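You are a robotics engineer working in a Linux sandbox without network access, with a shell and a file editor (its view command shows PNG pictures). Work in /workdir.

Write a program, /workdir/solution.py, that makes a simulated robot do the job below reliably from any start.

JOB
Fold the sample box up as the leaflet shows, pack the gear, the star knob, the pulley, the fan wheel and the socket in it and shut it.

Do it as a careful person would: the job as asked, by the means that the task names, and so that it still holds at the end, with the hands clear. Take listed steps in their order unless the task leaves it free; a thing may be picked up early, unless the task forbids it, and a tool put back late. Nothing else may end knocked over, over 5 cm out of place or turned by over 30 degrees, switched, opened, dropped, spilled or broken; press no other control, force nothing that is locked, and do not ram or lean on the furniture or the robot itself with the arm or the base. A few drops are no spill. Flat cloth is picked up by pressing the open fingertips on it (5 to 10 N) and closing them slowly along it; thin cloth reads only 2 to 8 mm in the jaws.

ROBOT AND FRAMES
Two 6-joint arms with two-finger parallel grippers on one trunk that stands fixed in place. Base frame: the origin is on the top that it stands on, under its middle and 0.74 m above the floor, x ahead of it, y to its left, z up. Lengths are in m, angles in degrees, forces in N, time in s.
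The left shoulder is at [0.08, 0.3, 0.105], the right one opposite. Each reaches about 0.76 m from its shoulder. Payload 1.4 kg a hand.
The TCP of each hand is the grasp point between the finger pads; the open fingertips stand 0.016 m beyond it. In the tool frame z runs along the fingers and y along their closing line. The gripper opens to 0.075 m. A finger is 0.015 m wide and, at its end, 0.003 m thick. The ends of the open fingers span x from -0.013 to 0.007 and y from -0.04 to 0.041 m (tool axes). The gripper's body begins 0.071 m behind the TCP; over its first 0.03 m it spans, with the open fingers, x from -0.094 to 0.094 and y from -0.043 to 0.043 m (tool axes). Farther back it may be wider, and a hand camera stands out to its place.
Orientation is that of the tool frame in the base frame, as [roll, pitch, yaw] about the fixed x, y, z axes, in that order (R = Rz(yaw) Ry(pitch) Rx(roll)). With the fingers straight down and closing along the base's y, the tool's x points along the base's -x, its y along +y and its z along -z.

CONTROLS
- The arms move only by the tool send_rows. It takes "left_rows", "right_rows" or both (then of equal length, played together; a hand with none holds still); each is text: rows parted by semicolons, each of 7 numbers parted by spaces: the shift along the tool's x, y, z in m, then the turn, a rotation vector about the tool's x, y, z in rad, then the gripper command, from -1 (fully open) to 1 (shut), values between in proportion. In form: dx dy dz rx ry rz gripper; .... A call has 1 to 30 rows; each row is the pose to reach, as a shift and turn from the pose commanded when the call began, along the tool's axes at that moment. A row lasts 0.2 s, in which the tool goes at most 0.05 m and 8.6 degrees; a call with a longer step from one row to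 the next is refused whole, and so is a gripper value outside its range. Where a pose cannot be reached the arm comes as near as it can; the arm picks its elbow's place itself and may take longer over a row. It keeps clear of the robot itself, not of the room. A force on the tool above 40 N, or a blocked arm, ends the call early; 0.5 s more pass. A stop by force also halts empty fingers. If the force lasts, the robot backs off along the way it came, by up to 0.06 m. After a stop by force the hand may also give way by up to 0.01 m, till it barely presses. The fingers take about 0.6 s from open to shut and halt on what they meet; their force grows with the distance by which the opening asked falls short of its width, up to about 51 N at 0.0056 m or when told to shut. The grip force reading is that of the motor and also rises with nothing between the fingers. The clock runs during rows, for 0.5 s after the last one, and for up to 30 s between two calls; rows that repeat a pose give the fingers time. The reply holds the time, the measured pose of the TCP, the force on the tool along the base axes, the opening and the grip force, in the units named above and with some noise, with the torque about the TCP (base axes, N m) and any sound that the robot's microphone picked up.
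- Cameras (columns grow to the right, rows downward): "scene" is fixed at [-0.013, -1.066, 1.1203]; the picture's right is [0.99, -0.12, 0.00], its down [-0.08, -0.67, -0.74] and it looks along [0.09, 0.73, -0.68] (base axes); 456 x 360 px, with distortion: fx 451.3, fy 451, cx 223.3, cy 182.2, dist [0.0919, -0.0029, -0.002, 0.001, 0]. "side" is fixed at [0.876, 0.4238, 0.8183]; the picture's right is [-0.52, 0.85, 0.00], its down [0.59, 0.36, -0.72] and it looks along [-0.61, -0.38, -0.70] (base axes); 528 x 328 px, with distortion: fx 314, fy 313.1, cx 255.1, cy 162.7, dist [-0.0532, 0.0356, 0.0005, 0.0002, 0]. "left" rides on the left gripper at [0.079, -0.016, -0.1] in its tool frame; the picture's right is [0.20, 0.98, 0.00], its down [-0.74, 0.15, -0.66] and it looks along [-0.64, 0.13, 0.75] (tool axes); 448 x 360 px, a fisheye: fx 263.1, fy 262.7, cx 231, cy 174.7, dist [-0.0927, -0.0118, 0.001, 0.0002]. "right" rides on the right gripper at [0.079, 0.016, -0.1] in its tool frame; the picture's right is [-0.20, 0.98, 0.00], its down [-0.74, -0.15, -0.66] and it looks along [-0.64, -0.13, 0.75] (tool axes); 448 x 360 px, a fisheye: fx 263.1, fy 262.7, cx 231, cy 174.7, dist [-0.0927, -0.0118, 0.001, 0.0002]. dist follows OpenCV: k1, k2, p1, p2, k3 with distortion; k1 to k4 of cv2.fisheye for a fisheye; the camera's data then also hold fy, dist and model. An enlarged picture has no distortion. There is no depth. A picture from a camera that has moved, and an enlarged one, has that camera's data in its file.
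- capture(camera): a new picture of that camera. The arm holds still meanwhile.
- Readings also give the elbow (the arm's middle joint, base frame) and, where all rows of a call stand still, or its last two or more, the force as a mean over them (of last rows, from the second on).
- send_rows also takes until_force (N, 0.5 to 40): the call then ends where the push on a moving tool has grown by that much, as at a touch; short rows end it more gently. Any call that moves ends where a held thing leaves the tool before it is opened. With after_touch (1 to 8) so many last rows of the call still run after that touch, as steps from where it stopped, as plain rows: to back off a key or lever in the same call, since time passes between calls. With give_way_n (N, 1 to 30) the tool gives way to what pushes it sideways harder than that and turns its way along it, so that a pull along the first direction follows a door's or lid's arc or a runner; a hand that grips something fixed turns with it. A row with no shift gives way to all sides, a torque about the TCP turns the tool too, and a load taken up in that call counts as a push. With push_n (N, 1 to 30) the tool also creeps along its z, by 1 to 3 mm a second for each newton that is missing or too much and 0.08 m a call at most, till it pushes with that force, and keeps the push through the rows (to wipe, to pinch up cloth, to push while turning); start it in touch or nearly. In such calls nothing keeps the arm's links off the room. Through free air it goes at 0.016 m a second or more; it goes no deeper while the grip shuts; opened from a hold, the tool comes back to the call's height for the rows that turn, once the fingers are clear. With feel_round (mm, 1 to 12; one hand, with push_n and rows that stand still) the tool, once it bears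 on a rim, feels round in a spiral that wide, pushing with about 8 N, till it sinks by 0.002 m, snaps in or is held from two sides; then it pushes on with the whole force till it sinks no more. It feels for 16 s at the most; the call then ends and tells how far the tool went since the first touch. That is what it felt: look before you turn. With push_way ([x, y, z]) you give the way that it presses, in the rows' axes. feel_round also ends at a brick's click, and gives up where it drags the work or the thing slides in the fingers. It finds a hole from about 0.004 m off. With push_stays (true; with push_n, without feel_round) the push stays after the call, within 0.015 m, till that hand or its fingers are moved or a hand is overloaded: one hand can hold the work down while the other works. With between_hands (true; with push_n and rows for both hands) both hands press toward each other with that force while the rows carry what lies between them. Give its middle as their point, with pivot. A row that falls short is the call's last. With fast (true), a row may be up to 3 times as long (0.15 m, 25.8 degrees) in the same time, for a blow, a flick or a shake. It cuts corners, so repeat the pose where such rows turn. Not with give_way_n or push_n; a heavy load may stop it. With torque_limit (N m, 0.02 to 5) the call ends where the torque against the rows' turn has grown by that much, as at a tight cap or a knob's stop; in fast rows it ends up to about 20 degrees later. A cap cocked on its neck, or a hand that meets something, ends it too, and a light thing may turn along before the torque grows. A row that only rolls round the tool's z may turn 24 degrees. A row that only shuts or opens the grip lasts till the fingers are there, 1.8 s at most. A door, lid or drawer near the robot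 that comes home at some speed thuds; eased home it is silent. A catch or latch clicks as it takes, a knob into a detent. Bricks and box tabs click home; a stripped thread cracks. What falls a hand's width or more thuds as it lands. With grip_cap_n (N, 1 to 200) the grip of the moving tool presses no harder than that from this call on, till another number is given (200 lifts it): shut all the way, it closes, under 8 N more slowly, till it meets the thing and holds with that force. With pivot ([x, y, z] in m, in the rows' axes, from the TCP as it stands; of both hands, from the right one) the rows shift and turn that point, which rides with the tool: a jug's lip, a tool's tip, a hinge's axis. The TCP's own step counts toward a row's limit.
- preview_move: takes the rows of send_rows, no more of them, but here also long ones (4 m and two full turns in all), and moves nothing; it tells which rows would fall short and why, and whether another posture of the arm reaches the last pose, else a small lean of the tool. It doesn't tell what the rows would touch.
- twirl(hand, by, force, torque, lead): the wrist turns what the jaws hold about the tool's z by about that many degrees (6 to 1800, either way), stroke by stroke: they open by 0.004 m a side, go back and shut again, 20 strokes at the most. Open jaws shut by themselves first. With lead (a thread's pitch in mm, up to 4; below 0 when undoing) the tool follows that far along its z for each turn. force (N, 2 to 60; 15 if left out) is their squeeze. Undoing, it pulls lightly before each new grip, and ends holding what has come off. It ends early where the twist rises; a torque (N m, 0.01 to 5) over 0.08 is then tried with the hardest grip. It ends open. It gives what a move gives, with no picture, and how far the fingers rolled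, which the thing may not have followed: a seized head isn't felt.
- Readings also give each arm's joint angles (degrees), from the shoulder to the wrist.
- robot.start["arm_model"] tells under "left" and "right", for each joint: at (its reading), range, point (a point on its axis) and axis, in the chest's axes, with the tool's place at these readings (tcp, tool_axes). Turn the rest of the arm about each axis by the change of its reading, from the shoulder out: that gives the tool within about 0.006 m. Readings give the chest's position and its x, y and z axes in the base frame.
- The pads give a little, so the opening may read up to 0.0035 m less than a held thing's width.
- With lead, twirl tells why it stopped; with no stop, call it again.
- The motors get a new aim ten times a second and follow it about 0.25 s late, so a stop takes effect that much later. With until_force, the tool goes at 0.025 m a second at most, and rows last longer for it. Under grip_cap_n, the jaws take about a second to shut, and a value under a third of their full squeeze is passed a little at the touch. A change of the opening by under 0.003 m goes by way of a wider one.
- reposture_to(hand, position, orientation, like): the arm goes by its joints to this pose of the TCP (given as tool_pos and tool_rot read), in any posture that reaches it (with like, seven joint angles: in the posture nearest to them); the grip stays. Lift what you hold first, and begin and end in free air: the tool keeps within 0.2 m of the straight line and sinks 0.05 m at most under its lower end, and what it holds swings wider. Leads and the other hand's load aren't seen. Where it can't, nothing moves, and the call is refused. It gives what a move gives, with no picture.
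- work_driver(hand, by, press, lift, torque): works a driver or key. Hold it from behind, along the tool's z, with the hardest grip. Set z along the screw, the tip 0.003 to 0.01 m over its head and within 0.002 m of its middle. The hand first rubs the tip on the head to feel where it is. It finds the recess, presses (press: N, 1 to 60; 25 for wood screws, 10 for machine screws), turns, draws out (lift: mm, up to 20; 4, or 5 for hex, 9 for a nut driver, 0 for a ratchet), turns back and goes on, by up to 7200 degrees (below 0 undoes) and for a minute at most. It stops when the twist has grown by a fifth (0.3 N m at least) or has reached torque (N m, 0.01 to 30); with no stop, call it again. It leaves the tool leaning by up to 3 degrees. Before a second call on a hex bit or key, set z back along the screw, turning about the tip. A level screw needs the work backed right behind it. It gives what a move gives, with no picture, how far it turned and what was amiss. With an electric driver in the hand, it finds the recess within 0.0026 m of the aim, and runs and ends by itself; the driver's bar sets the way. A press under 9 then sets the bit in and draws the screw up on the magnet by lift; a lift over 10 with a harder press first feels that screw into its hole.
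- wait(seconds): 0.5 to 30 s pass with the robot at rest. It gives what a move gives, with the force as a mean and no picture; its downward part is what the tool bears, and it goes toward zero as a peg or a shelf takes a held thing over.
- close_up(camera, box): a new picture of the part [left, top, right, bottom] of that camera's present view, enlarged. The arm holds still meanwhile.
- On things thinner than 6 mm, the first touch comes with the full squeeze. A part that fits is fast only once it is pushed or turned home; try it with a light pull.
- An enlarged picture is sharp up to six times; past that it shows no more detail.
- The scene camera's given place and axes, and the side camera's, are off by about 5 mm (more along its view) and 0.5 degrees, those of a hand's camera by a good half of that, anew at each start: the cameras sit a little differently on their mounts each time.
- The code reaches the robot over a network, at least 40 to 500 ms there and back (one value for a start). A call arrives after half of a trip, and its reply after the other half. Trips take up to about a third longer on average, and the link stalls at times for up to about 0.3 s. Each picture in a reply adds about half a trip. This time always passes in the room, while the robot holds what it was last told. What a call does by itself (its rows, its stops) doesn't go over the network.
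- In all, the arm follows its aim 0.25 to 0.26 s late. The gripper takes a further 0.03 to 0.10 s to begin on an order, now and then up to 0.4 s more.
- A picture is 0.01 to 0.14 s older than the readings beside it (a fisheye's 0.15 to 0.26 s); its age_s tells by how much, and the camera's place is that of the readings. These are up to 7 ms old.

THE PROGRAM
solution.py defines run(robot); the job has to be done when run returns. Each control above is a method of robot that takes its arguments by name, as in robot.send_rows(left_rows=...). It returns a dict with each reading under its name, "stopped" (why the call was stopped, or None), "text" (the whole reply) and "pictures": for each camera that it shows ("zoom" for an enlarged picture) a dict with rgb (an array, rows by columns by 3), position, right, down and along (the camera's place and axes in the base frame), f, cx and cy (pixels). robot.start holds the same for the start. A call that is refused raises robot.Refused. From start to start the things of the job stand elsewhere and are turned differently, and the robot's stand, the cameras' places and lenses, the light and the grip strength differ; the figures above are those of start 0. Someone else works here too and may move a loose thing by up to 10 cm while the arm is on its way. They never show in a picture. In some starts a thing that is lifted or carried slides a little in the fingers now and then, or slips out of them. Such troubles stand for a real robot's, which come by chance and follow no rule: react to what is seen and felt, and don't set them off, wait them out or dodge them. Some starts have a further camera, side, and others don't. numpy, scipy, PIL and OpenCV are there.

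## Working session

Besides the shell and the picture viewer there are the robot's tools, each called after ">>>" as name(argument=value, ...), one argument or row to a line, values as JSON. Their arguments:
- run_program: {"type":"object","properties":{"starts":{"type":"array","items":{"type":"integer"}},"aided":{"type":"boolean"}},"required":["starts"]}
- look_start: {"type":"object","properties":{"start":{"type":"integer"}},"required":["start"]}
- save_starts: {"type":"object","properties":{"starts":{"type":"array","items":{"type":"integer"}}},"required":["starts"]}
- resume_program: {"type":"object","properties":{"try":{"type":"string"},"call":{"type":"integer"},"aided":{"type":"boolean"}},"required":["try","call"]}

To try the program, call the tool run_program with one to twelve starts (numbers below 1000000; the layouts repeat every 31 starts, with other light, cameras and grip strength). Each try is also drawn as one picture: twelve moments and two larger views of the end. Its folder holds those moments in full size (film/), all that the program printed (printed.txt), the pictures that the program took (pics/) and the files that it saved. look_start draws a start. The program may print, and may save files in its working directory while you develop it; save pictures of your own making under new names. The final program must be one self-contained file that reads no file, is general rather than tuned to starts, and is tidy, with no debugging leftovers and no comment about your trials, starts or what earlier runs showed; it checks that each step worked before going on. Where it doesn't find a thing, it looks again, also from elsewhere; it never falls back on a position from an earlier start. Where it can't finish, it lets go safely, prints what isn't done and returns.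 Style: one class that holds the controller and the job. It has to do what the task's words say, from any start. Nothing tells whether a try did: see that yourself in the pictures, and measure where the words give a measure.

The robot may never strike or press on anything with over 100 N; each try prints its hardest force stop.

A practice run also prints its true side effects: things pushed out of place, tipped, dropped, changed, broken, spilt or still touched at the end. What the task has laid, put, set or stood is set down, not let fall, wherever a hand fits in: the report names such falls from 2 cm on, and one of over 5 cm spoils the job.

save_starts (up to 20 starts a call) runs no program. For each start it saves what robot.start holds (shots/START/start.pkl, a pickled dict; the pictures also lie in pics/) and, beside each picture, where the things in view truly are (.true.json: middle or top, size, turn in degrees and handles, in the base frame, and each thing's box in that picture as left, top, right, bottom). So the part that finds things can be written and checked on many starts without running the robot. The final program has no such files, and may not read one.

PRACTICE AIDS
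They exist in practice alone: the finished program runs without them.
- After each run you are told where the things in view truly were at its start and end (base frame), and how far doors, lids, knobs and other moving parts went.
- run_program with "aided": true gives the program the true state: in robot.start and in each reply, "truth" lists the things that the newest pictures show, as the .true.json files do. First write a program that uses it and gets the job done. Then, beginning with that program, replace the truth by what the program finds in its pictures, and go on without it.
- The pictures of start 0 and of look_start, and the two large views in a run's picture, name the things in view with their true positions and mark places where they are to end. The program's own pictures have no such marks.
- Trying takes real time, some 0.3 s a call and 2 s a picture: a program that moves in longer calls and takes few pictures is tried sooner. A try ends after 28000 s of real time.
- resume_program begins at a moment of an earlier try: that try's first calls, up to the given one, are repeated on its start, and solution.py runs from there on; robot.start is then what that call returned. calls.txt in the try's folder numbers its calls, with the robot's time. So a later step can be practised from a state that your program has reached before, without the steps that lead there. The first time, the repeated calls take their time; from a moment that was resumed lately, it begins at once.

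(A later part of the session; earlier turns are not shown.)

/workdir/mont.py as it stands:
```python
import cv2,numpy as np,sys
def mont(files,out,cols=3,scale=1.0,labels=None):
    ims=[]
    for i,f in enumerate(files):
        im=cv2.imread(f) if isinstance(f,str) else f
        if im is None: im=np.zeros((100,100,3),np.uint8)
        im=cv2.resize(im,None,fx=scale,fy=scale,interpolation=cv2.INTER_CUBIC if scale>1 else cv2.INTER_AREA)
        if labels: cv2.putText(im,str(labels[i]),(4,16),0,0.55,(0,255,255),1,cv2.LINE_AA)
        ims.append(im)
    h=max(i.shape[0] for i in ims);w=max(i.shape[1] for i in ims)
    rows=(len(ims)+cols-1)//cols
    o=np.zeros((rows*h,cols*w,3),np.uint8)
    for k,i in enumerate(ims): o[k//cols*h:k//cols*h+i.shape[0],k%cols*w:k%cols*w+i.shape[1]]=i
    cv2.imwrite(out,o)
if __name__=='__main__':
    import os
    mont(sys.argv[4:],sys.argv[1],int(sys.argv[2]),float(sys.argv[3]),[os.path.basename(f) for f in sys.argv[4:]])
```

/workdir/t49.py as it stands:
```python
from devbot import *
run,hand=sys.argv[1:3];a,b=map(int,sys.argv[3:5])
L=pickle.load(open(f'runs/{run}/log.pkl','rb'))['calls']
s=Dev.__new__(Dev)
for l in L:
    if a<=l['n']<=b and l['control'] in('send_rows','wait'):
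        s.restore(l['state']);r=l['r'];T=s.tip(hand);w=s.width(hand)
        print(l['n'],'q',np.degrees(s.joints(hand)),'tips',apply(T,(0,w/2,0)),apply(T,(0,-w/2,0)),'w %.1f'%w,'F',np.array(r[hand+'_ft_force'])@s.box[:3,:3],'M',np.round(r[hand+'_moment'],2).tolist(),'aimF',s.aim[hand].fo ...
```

```bash
cd /workdir; cat off.py t60.py t61.py pic.py
```

```text
"offline access to a logged run"
from devbot import *
import glob
from PIL import Image
class Run:
    def __init__(s,name):
        s.dir=f'/workdir/runs/{name}';L=pickle.load(open(s.dir+'/log.pkl','rb'));s.calls={l['n']:l for l in L['calls']};s.looks=L['looks']
        fs=sorted((f for f in glob.glob(s.dir+'/pics/*.png') if '/000_' not in f),key=lambda f:int(os.path.basename(f).split('_')[0]));ns=[n for n,l in s.calls.items() if n and l['pics']];s.files=dict(zip(ns[::-1],fs[::-1]))
    def picture(s,n,cam=None):
        l=s.calls[n];cam=cam or list(l['pics'])[0];f=s.files[n] if n else f'{s.dir}/pics/000_{cam}.png';assert cam in f
        return {**l['pics'][cam],'rgb':np.array(Image.open(f).convert('RGB'))}
    def bot(s,n=None,state=None):
        b=Dev.__new__(Dev);b.log=[];b.seen={};b.restore(state or s.calls[n]['state'])
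        if not hasattr(b,'arms'): b.arms=dict(NOMINAL);r=b.reading;b.reading=s.calls[0]['r'];b.first_postures={h:b.joints(h) for h in HANDS};b.reading=r
        return b
    def view(s,b,n):
        l=s.calls[n];b.reading=l['r'];return b.view_of(l['camera'],s.picture(n))
    def shots(s,a,z): return [n for n in range(a+1,z+1) if s.calls[n]['control'] in('capture','close_up')]
    def truth(s,a,z):
        T={}
        for n in s.shots(a,z): T.update({t['name']:t for t in s.calls[n]['truth'] or []})
        return T
def draw(view,poses,scale=2,reach=4,img=None):
    im=cv2.resize(view.picture['rgb'] if img is None else img,None,fx=scale,fy=scale,interpolation=cv2.INTER_CUBIC)
    dark=cv2.resize(np.uint8(view.range<np.inf),None,fx=scale,fy=scale,interpolation=cv2.INTER_NEAREST)>0;im[dark]=im[dark]*.7+(0,0,40)
    e=visible_edges(view,poses);m,c=find_edges(view,e,reach)
    for p,k,o,d in zip(pixels(view,e.points),c,e.outer,m):
        cv2.circle(im,tuple(int(x) for x in (p+.5)*scale-.5),1,((0,255,0) if o else (0,255,255)) if k>.5 and abs(d)<2.2 else (255,0,0) if o else (255,0,255),-1)
    return im
def sheet(ims,cols,out,size=(448,360)):
    ims=[cv2.resize(i,size,interpolation=cv2.INTER_AREA) for i in ims];ims+=[ims[0]*0]*(-len(ims)%cols)
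    Image.fromarray(np.vstack([np.hstack(ims[i:i+cols]) for i in range(0,len(ims),cols)])).save(out)
from off import *
np.set_printoptions(formatter={'float_kind':lambda v:'%.0f'%v if abs(v)>=20 else '%.2f'%v},linewidth=220)
R=Run(sys.argv[1]);n=int(sys.argv[2]);hand=sys.argv[3]
b=R.bot(n-1);a=R.bot(n)
print({short(k):round(v) for k,v in b.folds.items()})
goal=a.aim[hand];b.reading=R.calls[n-1]['r']
b.aim[hand]=R.bot(n-2).aim[hand] if len(sys.argv)<5 else R.bot(int(sys.argv[4])).aim[hand]
goal=R.bot(n-1).aim[hand];b.aim[hand]=Way(b.box@b.tip(hand),b.width(hand))
print('from',(inv(b.box)@b.aim[hand].pose)[:3,3],'to',(inv(b.box)@goal.pose)[:3,3],goal.width)
stops=b.route(hand,inverse(b.arms[hand],goal.pose),goal.width);print(np.degrees(stops))
q=np.vstack([np.linspace(p,r,17) for p,r in zip(stops,stops[1:])]);pts=b.obstacles()
T=forward(b.arms[hand],q);balls=ball_centres(b.arms[hand],q)
for k in range(len(q)):
    d=cdist(balls[k],pts)-RADII[:,None];i,j=np.unravel_index(d.argmin(),d.shape)
    print((inv(b.box)@T[k])[:3,3],'comfort',b.comfort(hand,q[k:k+1],goal.width,pts),'hand %.0f'%hand_gap(T[k:k+1],goal.width,pts)[0],'ball',BALLS[i],'%.0f'%d.min(),apply(inv(b.box),pts[j]),'own %.0f'%own_gap(balls[k:k+1])[0])
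from off import *
R=Run(sys.argv[1]);a,z=map(int,sys.argv[2:4])
for n in range(a,z+1):
    l=R.calls[n]
    if l['control']!='send_rows': continue
    b=R.bot(n);b.reading=l['r'];o=''
    for h in HANDS:
        q=b.joints(h);B=ball_centres(NOMINAL[h],q);low=B[:,2]-RADII;d=np.hypot(B[:,0],B[:,1])-RADII
        o+='%s q %s tip %s w %.0f post %.0f@%s own %.0f | '%(h[0],np.degrees(q),b.read_pose(h)[:3,3],b.width(h),d.min(),B[d.argmin()],own_gap(B[None])[0])
    print(n,o,'gap %.0f'%bulk_gap(b.bulk('left')[None],b.bulk('right'))[0],(l['r'].get('stopped') or '')[:15],[k[:20] for k in l['r'] if 'reach' in k])
import sys,glob,pickle,os,cv2
from mont import mont
def picmap(run):
    run=glob.glob(f'/workdir/runs/{run}*')[0] if not run.startswith('/') else run
    L=pickle.load(open(run+'/log.pkl','rb'))['calls'];ns=[l['n'] for l in L if l['control'] in('capture','close_up')]
    fs=sorted(f for f in glob.glob(run+'/pics/*.png') if not os.path.basename(f).startswith('000'));fs.sort(key=lambda f:int(os.path.basename(f).split('_')[0]))
    if len(fs)!=len(ns): print('count differs',len(fs),len(ns))
    return dict(zip(ns,fs))
if __name__=='__main__':
    m=picmap('/workdir/runs/'+sys.argv[1]);ns=[int(n) for n in sys.argv[4:]]
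    ns=[max(k for k in m if k<=n) for n in ns]
    mont([m[n] for n in ns],'/tmp/a.png',int(sys.argv[2]),float(sys.argv[3]),[f'{n} {os.path.basename(m[n])}' for n in ns])
```

```bash
cd /workdir; for r in 053 054 055 056 057 058; do for f in runs/${r}_*/dev.txt; do d=$(dirname $f); echo $d $(stat -c %y $d/calls.txt | cut -c12-19) $(stat -c %y $f | cut -c12-19) $(tail -1 $f); done; done; head -12 runs/058_start20/calls.txt | cut -c1-400; cat runs/058_start20/printed.txt | head; cat runs/058_start20/pics/007_left.json
```

```text
runs/053_start0 00:00:00 14:51:59 end n 16 t 22 real 33 cpu 1
runs/053_start12 00:00:00 15:08:28 end n 416 t 541 real 1023 cpu 24
runs/053_start18 00:00:00 15:10:41 end n 419 t 638 real 1189 cpu 24
runs/053_start2 00:00:00 15:21:37 end n 650 t 986 real 1843 cpu 41
runs/053_start3 00:00:00 15:09:47 end n 417 t 598 real 1133 cpu 24
runs/053_start5 00:00:00 15:16:36 end n 594 t 802 real 1542 cpu 34
runs/054_start0 00:00:00 15:37:41 end n 185 t 290 real 520 cpu 24
runs/054_start100 00:00:00 15:49:17 end n 446 t 662 real 1215 cpu 24
runs/054_start102 00:00:00 16:03:16 end n 639 t 1196 real 1943 cpu 46
runs/054_start108 00:00:00 15:50:41 end n 499 t 673 real 1249 cpu 25
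runs/054_start113 00:00:00 15:49:07 end n 421 t 647 real 1153 cpu 24
runs/054_start118 00:00:00 16:00:39 end n 742 t 967 real 1782 cpu 57
runs/054_start12 00:00:00 16:08:47 end n 928 t 1171 real 2385 cpu 50
runs/054_start120 00:00:00 15:48:23 end n 394 t 594 real 1048 cpu 23
runs/054_start18 00:00:00 15:49:31 end n 429 t 709 real 1230 cpu 23
runs/054_start3 00:00:00 15:43:03 end n 267 t 453 real 800 cpu 28
runs/054_start94 00:00:00 16:00:06 end n 728 t 988 real 1777 cpu 55
runs/054_start97 00:00:00 15:56:14 end n 616 t 859 real 1583 cpu 34
runs/055_start0 00:00:00 16:42:26 end n 262 t 406 real 818 cpu 121
runs/055_start100 00:00:00 16:58:32 end n 659 t 1003 real 1787 cpu 63
runs/055_start108 00:00:00 16:54:45 end n 641 t 886 real 1563 cpu 67
runs/055_start11 00:00:00 16:59:08 end n 692 t 1003 real 1917 cpu 66
runs/055_start118 00:00:00 17:04:51 end n 693 t 1086 real 2156 cpu 143
runs/055_start120 00:00:00 16:54:45 end n 618 t 930 real 1608 cpu 52
runs/055_start14 00:00:00 16:54:28 end n 616 t 933 real 1580 cpu 54
runs/055_start18 00:00:00 16:57:34 end n 621 t 1025 real 1828 cpu 68
runs/055_start3 00:00:00 16:56:14 end n 622 t 960 real 1696 cpu 62
runs/055_start4 00:00:00 16:59:10 end n 610 t 1075 real 1924 cpu 55
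runs/055_start9 00:00:00 16:59:04 end n 630 t 1044 real 1918 cpu 67
runs/055_start94 00:00:00 16:55:54 end n 630 t 935 real 1674 cpu 65
runs/056_start0 00:00:00 18:20:43 end n 648 t 882 real 3027 cpu 56
runs/056_start10 00:00:00 18:20:18 end n 628 t 922 real 3101 cpu 52
runs/056_start108 00:00:00 18:18:42 end n 610 t 842 real 2897 cpu 45
runs/056_start118 00:00:00 18:20:30 end n 602 t 898 real 3010 cpu 44
runs/056_start13 00:00:00 18:13:28 end n 565 t 814 real 2562 cpu 59
runs/056_start16 00:00:00 18:21:33 end n 699 t 951 real 3307 cpu 61
runs/056_start17 00:00:00 18:18:56 end n 615 t 896 real 3021 cpu 45
runs/056_start19 00:00:00 18:33:38 end n 667 t 1206 real 3905 cpu 49
runs/056_start23 00:00:00 17:31:00 end n 43 t 96 real 272 cpu 10
runs/056_start30 00:00:00 18:15:52 end n 567 t 873 real 2963 cpu 82
runs/056_start6 00:00:00 18:22:43 end n 626 t 1025 real 3375 cpu 46
runs/056_start8 00:00:00 18:16:12 end n 603 t 844 real 2856 cpu 43
runs/057_*
runs/058_start0 00:00:00 20:23:08 end n 902 t 1003 real 4471 cpu 89
runs/058_start13 00:00:00 20:30:02 end n 929 t 1151 real 5036 cpu 83
runs/058_start20 00:00:00 20:12:24 end n 594 t 924 real 3873 cpu 54
runs/058_start21 00:00:00 20:14:58 end n 624 t 928 real 3978 cpu 60
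runs/058_start22 00:00:00 20:21:24 end n 618 t 1036 real 4270 cpu 61
runs/058_start23 00:00:00 20:30:59 end n 629 t 1246 real 4985 cpu 99
runs/058_start24 00:00:00 20:24:48 end n 643 t 1084 real 4382 cpu 61
runs/058_start25 00:00:00 20:14:11 end n 640 t 918 real 4086 cpu 56
runs/058_start27 00:00:00 20:27:05 end n 681 t 1117 real 4573 cpu 60
runs/058_start29 00:00:00 20:24:17 end n 689 t 1097 real 4661 cpu 75
runs/058_start30 00:00:00 20:22:07 end n 663 t 1016 real 4318 cpu 90
runs/058_start7 00:00:00 19:13:17 end n 50 t 129 real 428 cpu 11
1 1.7 s send_rows
2 4.1 s send_rows
3 4.3 s capture
4 4.7 s capture
5 9.9 s send_rows
6 10.0 s capture
7 13.6 s send_rows
8 13.8 s capture
9 16.9 s send_rows
10 17.1 s capture
11 20.1 s send_rows
12 20.3 s capture
DONE after shut the lid
{"position": [0.2138, 0.3315, 0.0997], "right": [0.9971, -0.0608, 0.047], "down": [-0.0488, -0.0293, 0.9984], "along": [-0.0593, -0.9977, -0.0321], "f": 263.1, "cx": 231.0, "cy": 174.7, "fy": 262.7, "dist": [-0.0927, -0.0118, 0.001, 0.0002], "model": "fisheye", "age_s": 0.18}stat: cannot statx 'runs/057_*/calls.txt': No such file or directory
stat: cannot statx 'runs/057_*/dev.txt': No such file or directory
tail: cannot open 'runs/057_*/dev.txt' for reading: No such file or directory
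```

```bash
cd /workdir; for s in 24 29 27 22 25 30 20; do echo "=== $s"; grep -n -B4 -A3 -E "Trying again|Looking again|RESYNC" runs/058_start$s/dev.txt | cut -c1-190; done
```

```text
=== 24
20-96 look  | err box [0.4 -0.1] 0.1  share 0.94 cpu 0.1
21-101 nip 64.9 63.0 11.1 
22-  >> 106 stopped in row 2 (right hand): the force on the tool passed its limit at 40 N (the readings are from after the stop); the commanded pose is now the measured one
23-110 look ls=9 | err box [0.1 0.1] 0.0  share 0.94 cpu 0.2
24:Trying again to fold the left side: the right arm was stopped: stopped in row 2 (right hand): the force on the tool passed its limit at 40 N (the readings are from after the stop); the co
25-112 station [217 19.5] 75 does 1 merit 1.00 
26-  plan ls m0.89: l (1, 0, 28) 
27-116 look  | err box [0.5 0.1] -0.1 rs+3 share 0.90 cpu 0.1
--
115-330 lift r at [-0.6 80 139] lag [0.6 -2.7 1.2] F [2.0 -2.1 0.3] w 0.1 bw=93 f=93 lbe=89 rbe=89
116-335 look bw=42 f=42 lbe=86 rbe=86 | err box [0.3 -2.0] -0.4  share 0.76 cpu 0.4
117-== MARK 335 fold the back wall t=603 cpu=44
118-  plan llw m1.00: l (1, 0, 28) 
119:336 RESYNC 9.559903060019195 1.7556731736320945 
120-341 look  | err box [-0.3 -0.7] -0.1  share 0.81 cpu 0.2
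121-346 nip 62.5 40.0 0.0 
122-351 nip 59.0 44.7 3.2 
=== 29
37-161 look  | err box [0.4 -0.1] -0.3  share 0.92 cpu 0.1
38-  holder l z 1.0 lean 30 F [-0.8 3.8 24]
39-  >> 167 stopped in row 4 (right hand): the force on the tool passed its limit at 45 N (the readings are from after the stop); the commanded pose is now the measured one
40-174 look ls=35 | err box [-0.0 -0.4] -0.3  share 0.89 cpu 0.3
41:Trying again to fold the left side: the right arm was stopped: stopped in row 4 (right hand): the force on the tool passed its limit at 45 N (the readings are from after the stop); the co
42:175 RESYNC 10.381769679311924 2.547237424676768 
43-176 station [201 10.0] 59 does 1 merit 1.00 
44-  plan ls lfe lbe m0.69: r (1, 24, 18, -22) | l (180, 15, -95) [40 30]
45-180 look  | err box [0.1 -0.2] -0.2  share 0.90 cpu 0.1
--
63-== MARK 227 fold the right front ear t=412 cpu=30
64-  plan lfe m1.00: r (60, 0.5, 28, 0) | l (180, 15, -95) [45 55]
65-  >> 229 right hand out of reach, approached as far as the arm can: row 2 (row 2: the arm would meet the other arm; short by 0.019 m and 6.0 degrees)
66-233 look  | err box [-0.1 0.3] -0.1 rfe-4 share 0.85 cpu 0.3
67:Trying again to fold the left front ear: the right arm was stopped: out of reach.
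68-235 station [281 -31] 46 does 4 merit 1.00 
69-  plan lfe m0.97: r (60, 0.5, 28, 0) | l (135, 15, -95) [45 55]
70-239 look  | err box [-0.5 -0.1] -0.3  share 0.89 cpu 0.1
--
194-568 spot star knob True sk [-0.0 0.1] in box [43 35] z [0.003, 0.021] tilt 0
195-571 look  | err box [-0.3 0.9] -0.3  share 0.86 cpu 0.2
196-== MARK 571 pack the star knob t=950 cpu=68
197-  plan  m0.98: l (np.float64(432.9860136689099), 24) 
198:571 RESYNC 9.029779335586834 1.569695156860991 
199-575 look  | err box [-0.3 0.9] -0.4  share 0.74 cpu 0.1
200-576 spot pulley True p [-0.1 0.8] in box [296 71] z [0.008, 0.026] tilt 0
201-579 picked l at [296 72 14.2] lag [0.3 -0.5 -1.2] F [1.9 -1.2 -0.1] w 39.0 
=== 27
=== 22
159-469 look moved [-5.5 0.1] -0  | err box [5.6 -1.2] 0.0  share 0.88 cpu 0.1
160-472 pinch l at [86 34 57] lag [0.3 -4.0 9.0] F [0.7 0.6 -0.9] w 2.1 moved [-4.0 0.5] 0 
161-478 look moved [0.4 -9.4] 0 f=0 | err box [3.6 3.0] -0.2  share 0.85 cpu 0.2
162-  plan  m0.93: l (np.float64(195.4581850551118), 24) 
163:478 RESYNC 11.36938549612083 1.9838266547824217 
164-481 look moved [-3.7 -2.9] 0  | err box [3.6 3.7] -0.2  share 0.86 cpu 0.1
165-482 spot gear True g [3.8 3.3] in box [233 404] z [0.008, 0.026] tilt 0
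166-485 picked l at [238 406 14.7] lag [-1.0 1.0 -1.8] F [2.7 0.7 0.6] w 38.3 moved [-3.6 -3.7] 0 
=== 25
=== 30
417-319 look  | err box [1.0 -0.8] -0.2  share 0.81 cpu 0.1
418-322 pinch r at [-92 4.8 19.2] lag [5.1 -4.8 4.3] F [0.1 -0.2 0.3] w 2.5 moved [-5.0 -0.1] -0 ls=91
419-328 look  | err box [-1.0 -1.1] 0.3  share 0.80 cpu 0.1
420-  plan f bw m0.40: l (52, 1, -15, -60) | r (180, 44, -50) [0.0 110]
421:328 RESYNC 11.049323438882423 2.270004864380206 
422-332 look  | err box [-1.0 -1.7] 0.3  share 0.70 cpu 0.2
423-337 look  | err box [-1.1 -2.3] -0.2  share 0.68 cpu 0.1
424-  holder r z -2.0 lean 43 F [-3.8 -3.2 18.4]
=== 20
```

```bash
cd /workdir; sed -n 14,34p runs/058_start24/dev.txt | cut -c1-170; python3 t49.py 058_start24 right 96 108; echo; sed -n 24,52p runs/058_start29/dev.txt | cut -c1-170; python3 t49.py 058_start29 right 161 170; python3 t61.py 058_start29 225 231
```

```text
  holder r z -0.2 lean 14 F [-2.4 -1.3 20]
85 over l at [57 1.7 25] lag [0.2 -1.7 -0.2] F [5.3 -1.0 8.8] w 0.0 rbe=-14 rfe=-14 rs=141
90 look rbe=-6 rfe=-6 rs=84 | err box [0.2 -0.2] 0.1 rbe+3 share 0.90 cpu 0.3
== MARK 90 fold the right side t=165 cpu=10
90 station [216 17.0] 75 does 1 merit 1.00 
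  plan ls m0.89: r (-1, 0, 28) 
96 look  | err box [0.4 -0.1] 0.1  share 0.94 cpu 0.1
101 nip 64.9 63.0 11.1 
  >> 106 stopped in row 2 (right hand): the force on the tool passed its limit at 40 N (the readings are from after the stop); the commanded pose is now the measured one
110 look ls=9 | err box [0.1 0.1] 0.0  share 0.94 cpu 0.2
Trying again to fold the left side: the right arm was stopped: stopped in row 2 (right hand): the force on the tool passed its limit at 40 N (the readings are from after 
112 station [217 19.5] 75 does 1 merit 1.00 
  plan ls m0.89: l (1, 0, 28) 
116 look  | err box [0.5 0.1] -0.1 rs+3 share 0.90 cpu 0.1
121 nip 61.9 58.6 10.9 
126 nip 61.8 52.6 7.5 
131 look moved [3.5 2.8] 1 ls=24 | err box [0.5 -0.3] -0.2 rs+3 share 0.92 cpu 0.2
  plan ls lfe lbe m0.95: r (1, 24, 0, -22) | l (180, 15, 50) [40 -30]
135 look  | err box [0.2 -0.4] -0.1 ls-3 share 0.85 cpu 0.1
140 look  | err box [0.7 -0.9] 0.1 rs+3 ls-3 share 0.91 cpu 0.1
  holder l z 1.0 lean 15 F [0.4 0.3 16.9]
97 q [73 -5.5 131 46 89 -90] tips [-138 0.1 7.0] [-62 0.0 11.3] w 75.2 F [-1.1 0.1 1.7] M [-0.05, 0.0, 0.0] aimF [0.0 0.0 0.0] 
98 q [73 -5.0 132 45 89 -90] tips [-138 -0.0 1.8] [-62 -0.1 6.1] w 75.2 F [-1.9 -1.3 0.3] M [-0.02, -0.02, 0.02] aimF [0.0 0.0 -20] 
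99 q [73 -4.7 133 44 88 -90] tips [-139 1.8 -3.0] [-65 1.6 0.9] w 74.8 F [1.6 2.8 18.9] M [-0.86, 0.14, -0.23] aimF [0.0 0.0 -20] 
100 q [73 -3.9 132 44 88 -90] tips [-135 1.5 -3.1] [-70 1.5 -0.6] w 64.9 F [-4.4 0.8 18.2] M [0.48, -0.08, 0.03] aimF [0.0 0.0 -20] 
101 q [74 12.1 115 63 89 -90] tips [-130 1.1 16.2] [-69 1.2 0.4] w 63.0 F [-3.9 -0.4 17.5] M [0.39, -0.02, 0.07] aimF [0.0 0.0 0.0] 
102 q [73 10.4 115 63 89 -90] tips [-135 0.3 24] [-62 0.3 6.4] w 74.9 F [3.3 0.1 -0.5] M [-0.02, -0.02, 0.02] aimF [0.0 0.0 0.0] 
103 q [73 -4.8 132 45 89 -89] tips [-137 -0.0 1.9] [-63 -0.7 6.1] w 74.9 F [3.2 0.0 1.0] M [-0.03, 0.01, -0.06] aimF [0.0 0.0 -20] 
104 q [73 -4.6 133 44 88 -90] tips [-140 2.3 -2.8] [-66 2.0 0.7] w 74.8 F [1.4 4.6 20] M [-0.98, 0.18, -0.24] aimF [0.0 0.0 -19.5] 
105 q [73 -3.9 132 45 88 -90] tips [-134 2.1 -2.7] [-74 2.0 -0.7] w 60.2 F [-4.3 2.6 18.2] M [0.3, -0.19, 0.0] aimF [0.0 0.0 -28] 
106 q [73 -2.8 131 47 88 -90] tips [-132 1.3 0.4] [-76 1.2 0.8] w 56.0 F [1.7 -0.3 8.2] M [0.12, 0.02, 0.03] aimF [0.0 0.0 0.0] stopped in row 2 (ri
107 q [72 -7.7 119 63 88 -91] tips [-138 0.2 67] [-72 0.1 68] w 66.0 F [-0.7 0.1 -0.6] M [0.01, -0.04, 0.0] aimF [0.0 0.0 0.0] 

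  plan ls lfe lbe m0.35: r (1, 12, 18, -22) | l (180, 15, 50) [40 30]
115 look  | err box [-0.1 -0.2] -0.2  share 0.92 cpu 0.1
120 look  | err box [-0.0 -0.3] -0.2  share 0.92 cpu 0.1
  holder l z 2.1 lean 14 F [1.0 1.3 20]
128 over r at [-112 -32 7.3] lag [53 10.4 16.5] F [-15.6 -1.9 5.2] w 0.0 moved [14.5 2.3] 5 ls=13
133 look moved [17.0 2.0] 5 ls=21 | err box [-0.0 -0.1] -0.2  share 0.92 cpu 0.4
  plan ls lfe lbe m0.80: r (1, 12, 18, -22) | l stay [25 26]
137 look  | err box [0.1 -0.5] -0.3  share 0.93 cpu 0.1
  holder l z -0.3 lean 12 F [2.2 4.8 24]
145 over r at [-123 -26 11.3] lag [64 4.4 12.4] F [-21 -1.8 6.3] w 0.0 moved [3.4 0.2] 2 ls=23
150 look moved [6.9 0.8] 3 ls=27 | err box [0.2 -0.2] -0.2  share 0.92 cpu 0.4
  plan ls lfe lbe m0.66: r (1, 12, 18, -22) | l (135, 30, -50) [40 30]
156 look moved [-7.6 -1.0] -0  | err box [0.1 -0.3] -0.2  share 0.92 cpu 0.3
161 look  | err box [0.4 -0.1] -0.3  share 0.92 cpu 0.1
  holder l z 1.0 lean 30 F [-0.8 3.8 24]
  >> 167 stopped in row 4 (right hand): the force on the tool passed its limit at 45 N (the readings are from after the stop); the commanded pose is now the measured one
174 look ls=35 | err box [-0.0 -0.4] -0.3  share 0.89 cpu 0.3
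Trying again to fold the left side: the right arm was stopped: stopped in row 4 (right hand): the force on the tool passed its limit at 45 N (the readings are from after 
175 RESYNC 10.381769679311924 2.547237424676768 
176 station [201 10.0] 59 does 1 merit 1.00 
  plan ls lfe lbe m0.69: r (1, 24, 18, -22) | l (180, 15, -95) [40 30]
180 look  | err box [0.1 -0.2] -0.2  share 0.90 cpu 0.1
185 look  | err box [0.3 -0.2] -0.3  share 0.94 cpu 0.1
  holder l z -3.8 lean 13 F [-6.2 2.1 28]
191 over r at [-62 -25 21] lag [3.0 2.9 3.2] F [-5.8 -0.5 8.4] w 0.0 moved [2.3 -2.2] 1 lbe=-16 lfe=-14 ls=141
196 look moved [2.9 -2.4] 2 lbe=-10 lfe=-7 ls=88 | err box [-0.1 -0.2] -0.4 lbe+3 share 0.92 cpu 0.3
== MARK 196 fold the left side t=354 cpu=21
196 station [304 -14.0] 45 does 5 merit 0.37 
196 station [283 -35] 45 does 5 merit 0.64 
162 q [33 -14.3 145 46 67 63] tips [-141 -24 11.1] [-141 -24 11.1] w 0.0 F [-0.5 1.1 1.4] M [-0.07, 0.0, -0.04] aimF [2.9 4.7 -0.5] 
163 q [39 -6.5 133 53 71 68] tips [-110 -23 32] [-110 -23 32] w 0.0 F [-12.6 -2.8 1.4] M [-0.07, -0.08, -0.08] aimF [5.0 8.1 -0.8] 
164 q [39 -6.1 132 53 70 68] tips [-107 -24 33] [-107 -24 33] w 0.0 F [-14.0 0.4 1.9] M [-0.25, -0.09, -0.11] aimF [5.3 8.6 -6.0] 
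165 q [40 -3.3 130 55 71 69] tips [-107 -23 33] [-107 -23 33] w 0.0 F [-20 -10.2 25] M [-0.4, -0.43, -0.17] aimF [7.1 11.5 -8.1] 
166 q [40 -3.2 129 55 71 69] tips [-106 -24 33] [-106 -24 33] w 0.0 F [-16.9 -10.2 26] M [-0.54, -0.21, -0.16] aimF [4.6 7.5 -13.6] 
167 q [40 -1.5 129 59 72 68] tips [-119 -21 30] [-119 -21 30] w 0.0 F [-1.2 0.2 1.9] M [-0.06, -0.01, 0.07] aimF [4.6 7.5 -13.6] stopped in row 4 (ri
168 q [40 -1.6 129 56 72 69] tips [-109 -24 28] [-109 -24 28] w 0.0 F [2.1 -0.8 -0.6] M [-0.1, -0.01, 0.03] aimF [0.0 0.0 0.0] 
169 q [37 -4.3 121 65 72 67] tips [-100 -37 70] [-100 -37 70] w 0.0 F [0.7 0.1 -1.4] M [-0.02, -0.06, -0.01] aimF [0.0 0.0 0.0] 
170 q [37 -4.2 121 65 72 67] tips [-100 -37 70] [-100 -37 70] w 0.0 F [-0.7 0.6 -1.0] M [0.0, -0.05, 0.0] aimF [0.0 0.0 0.0] 
228 l q [39 53 39 74 71 22] tip [402 -70 73] w 0 post 239@[158 222 185] own 131 | r q [77 12.1 102 69 102 -79] tip [207 -19.1 77] w 0 post 86@[104 -10.0 143] own 197 |  gap 35  []
229 l q [39 53 39 74 71 22] tip [402 -70 73] w 0 post 239@[158 221 185] own 131 | r q [72 8.8 102 69 102 -76] tip [230 -36 93] w 0 post 111@[157 -4.5 337] own 194 |  gap 25  ['right hand out of re']
```

```bash
cd /workdir; cat runs/058_start22/dev.txt | sed -n 135,215p | cut -c1-150
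```

```text
400 look moved [-7.3 -8.1] -1 lf=31 | err box [6.5 -0.6] 0.3 lf-10 rlw-11 share 0.88 cpu 0.4
== MARK 400 lift the lid flap t=709 cpu=47
  plan llw m0.93: r (1, 12, 0, -22) | l (135, 15, 50) [40 225]
405 look moved [-6.5 0.6] -0  | err box [5.8 -1.2] 0.1 rlw-10 lf-9 share 0.86 cpu 0.2
410 look moved [-5.7 1.4] -0 lbe=88 | err box [6.0 -0.3] 0.4 rlw-10 lf-8 llw-6 share 0.82 cpu 0.2
  holder l z -0.4 lean 14 F [1.8 3.8 23]
417 over r at [-59 181 10.2] lag [1.2 1.1 2.8] F [0.2 -0.2 2.4] w 0.1 moved [-6.0 0.3] -0 llw=161
422 look moved [-5.7 0.1] -0 llw=95 | err box [6.0 -0.4] 0.5 rlw-11 lf-8 share 0.84 cpu 0.3
== MARK 422 fold the left lid wing t=743 cpu=49
  plan rlw m0.73: l (-1, 24, 18, 0) | r (135, 15, -95) [-40 195]
428 look moved [-5.9 0.7] -0  | err box [5.8 -0.2] -0.0 lf-4 rlw-9 share 0.83 cpu 0.1
433 look moved [-5.9 -0.1] -0  | err box [6.1 -1.1] 0.4 rlw-9 lf-5 share 0.86 cpu 0.2
  holder r z -0.5 lean 14 F [-0.4 -1.9 22]
442 over l at [64 212 5.6] lag [-6.4 -7.8 7.5] F [4.8 1.2 5.7] w 0.1 moved [-6.5 1.5] -0 rlw=172
447 look moved [-6.5 1.5] -0 rlw=101 | err box [6.3 -1.0] 0.5 lf-6 share 0.91 cpu 0.2
== MARK 447 fold the right lid wing t=783 cpu=51
  plan lf m0.78: l (-1, 12, -18, 22) | r stay [-39 196]
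451 look moved [-6.3 1.0] -0  | err box [5.9 -0.6] 0.2 lf-3 share 0.94 cpu 0.1
  holder r z -0.5 lean 14 F [-0.3 -2.6 22]
458 over l at [24 264 27] lag [-2.4 -1.1 0.4] F [-1.9 5.0 -1.7] w 0.1 moved [-5.9 0.6] -0 lf=98
463 look moved [-5.9 0.6] -0 lf=56 | err box [5.7 -0.3] 0.1  share 0.95 cpu 0.2
== MARK 463 fold the lid flap t=807 cpu=52
463 station [310 -25] 0 does 5 merit 1.00 
  plan  m0.85: l ('right side', 0, -1, 15) 
469 look moved [-5.5 0.1] -0  | err box [5.6 -1.2] 0.0  share 0.88 cpu 0.1
472 pinch l at [86 34 57] lag [0.3 -4.0 9.0] F [0.7 0.6 -0.9] w 2.1 moved [-4.0 0.5] 0 
478 look moved [0.4 -9.4] 0 f=0 | err box [3.6 3.0] -0.2  share 0.85 cpu 0.2
  plan  m0.93: l (np.float64(195.4581850551118), 24) 
478 RESYNC 11.36938549612083 1.9838266547824217 
481 look moved [-3.7 -2.9] 0  | err box [3.6 3.7] -0.2  share 0.86 cpu 0.1
482 spot gear True g [3.8 3.3] in box [233 404] z [0.008, 0.026] tilt 0
485 picked l at [238 406 14.7] lag [-1.0 1.0 -1.8] F [2.7 0.7 0.6] w 38.3 moved [-3.6 -3.7] 0 
489 put l at [-46 33 10.8] lag [0.2 0.3 -2.3] F [0.6 -0.9 1.5] w 38.3 moved [-3.4 -3.9] 0 
492 spot gear True g [1.3 -0.6] in box [-49 30] z [0.003, 0.021] tilt 0
495 look moved [-3.5 -3.8] 0  | err box [3.2 3.6] -0.2  share 0.82 cpu 0.1
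== MARK 495 pack the gear t=860 cpu=53
  plan  m1.21: l (np.float64(172.11405169069604), 12) 
498 look moved [-3.6 -3.5] -0  | err box [3.9 3.8] -0.1  share 0.86 cpu 0.1
499 spot star knob True sk [2.4 5.0] in box [178 461] z [0.008, 0.026] tilt 0
502 picked l at [182 464 12.9] lag [-2.3 1.5 -1.1] F [-0.8 -0.0 -0.2] w 37.0 moved [-3.9 -3.8] 0 
506 put l at [46 32 8.8] lag [-0.3 0.7 -1.6] F [0.4 0.2 1.1] w 37.0 moved [-3.5 -3.9] 0 
509 spot star knob True sk [4.7 3.6] in box [39 29] z [0.003, 0.021] tilt 0
512 look moved [-3.5 -3.9] 0  | err box [3.6 3.3] -0.2  share 0.86 cpu 0.2
== MARK 512 pack the star knob t=885 cpu=54
  plan  m0.94: l (np.float64(107.35887751037285), 24) 
516 look moved [-3.8 -3.2] 0  | err box [3.6 3.7] -0.2 llw-3 share 0.81 cpu 0.2
517 spot pulley True p [2.1 6.0] in box [178 349] z [0.008, 0.026] tilt 0
520 picked l at [182 354 14.9] lag [-1.5 0.7 -1.9] F [2.8 -0.5 1.8] w 38.9 moved [-3.6 -3.7] 0 
524 put l at [-47 -28 10.7] lag [1.1 -0.5 -2.2] F [-0.4 0.4 0.5] w 38.9 moved [-3.4 -3.9] 0 
527 spot pulley True p [5.0 4.5] in box [-50 -30] z [0.003, 0.021] tilt 0
530 look moved [-3.4 -3.9] 0  | err box [3.3 3.7] -0.4  share 0.83 cpu 0.2
== MARK 530 pack the pulley t=909 cpu=55
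  plan  m1.01: l (np.float64(165.21043697444995), 24) 
533 look moved [-3.7 -3.5] 0  | err box [3.9 3.8] -0.1  share 0.87 cpu 0.1
534 spot fan wheel True fw [0.2 5.0] in box [122 406] z [0.008, 0.026] tilt 0
537 picked l at [123 410 15.2] lag [-1.2 0.1 -2.2] F [-1.3 -0.6 0.2] w 38.9 moved [-3.9 -3.8] 0 
541 put l at [46 -29 11.3] lag [-0.3 0.4 -2.8] F [-1.2 2.1 0.7] w 38.9 moved [-3.5 -3.9] 0 
544 spot fan wheel True fw [0.1 1.4] in box [44 -31] z [0.003, 0.021] tilt 0
547 look moved [-3.5 -3.9] 0  | err box [3.3 2.1] -0.3  share 0.85 cpu 0.1
== MARK 547 pack the fan wheel t=934 cpu=56
  plan  m1.20: l (np.float64(133.20725531323347), 12) 
551 look moved [-3.4 -1.9] 0  | err box [3.5 3.8] -0.0  share 0.78 cpu 0.1
552 spot socket True s [3.3 4.7] yaw 2 in box [123 294] z [0.008, 0.026] tilt 0
555 picked l at [126 298 13.0] lag [-0.3 1.3 -1.2] F [0.7 0.9 -0.4] w 27.9 moved [-3.5 -3.8] 0 
559 put l at [0.3 2.4 8.8] lag [-0.3 -0.4 -1.5] F [-0.4 -0.1 1.3] w 27.9 moved [-3.4 -4.0] 0 
562 spot socket True s [4.2 2.2] yaw 3 in box [-3.8 -0.6] z [0.003, 0.021] tilt 0
565 look moved [-3.4 -4.0] 0  | err box [3.4 2.5] -0.1  share 0.83 cpu 0.1
== MARK 565 pack the socket t=958 cpu=56
565 station [314 -32] 0 does 1 merit 1.00 
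  plan bw l lf m0.83: l (-1, 0, 0) | r (-1, 0, 0) [0.0 -72]
570 look moved [-3.4 -2.5] 0  | err box [3.3 3.4] -0.3  share 0.83 cpu 0.2
575 look moved [-3.3 -3.4] 0 fw=90 | err box [3.4 4.5] -0.2  share 0.80 cpu 0.1
  holder r z 46.4 lean 45 F [-2.0 -1.2 10.8]
577 rise l at [-0.6 96 165] lag [0.6 0.7 -1.7] F [-2.6 0.0 -1.5] w 0.0 moved [-3.5 -4.4] 0 l=4
584 relax l at [0.3 60 49] lag [-0.3 0.8 -1.4] F [0.5 -0.3 0.8] w 46.0 moved [-3.8 -4.8] -0 bw=90 l=60 rbe=90
588 look moved [-3.8 -4.8] -0 lbe=90 | err box [3.3 2.4] 0.4 rbe-6 share 0.88 cpu 0.8
590 touch r at [-0.7 -59 115] lag [0.7 -0.3 -0.1] F [2.2 0.1 1.5] w 30.0 moved [-3.3 -2.3] -0 
592 tuck -0.5 r at [-1.0 -55 102] lag [1.0 0.9 2.4] F [0.7 -3.0 1.6] w 30.4 moved [-3.3 -2.3] -0 bw=87 l=67 lf=70
594 tuck 1.1 r at [-1.5 -48 92] lag [1.5 0.5 2.9] F [-2.9 -4.1 -0.7] w 30.5 moved [-3.3 -1.7] -0 bw=84 l=72 lf=88
596 tuck 2.8 r at [-2.2 -43 85] lag [2.2 -0.1 0.6] F [-0.4 -3.6 1.8] w 30.5 moved [-3.6 1.7] -1 l=74 lf=97
598 tuck 3.6 r at [-2.4 -42 78] lag [2.4 -0.4 1.2] F [1.0 -4.1 2.9] w 30.5 moved [-3.9 4.0] -1 l=76
```

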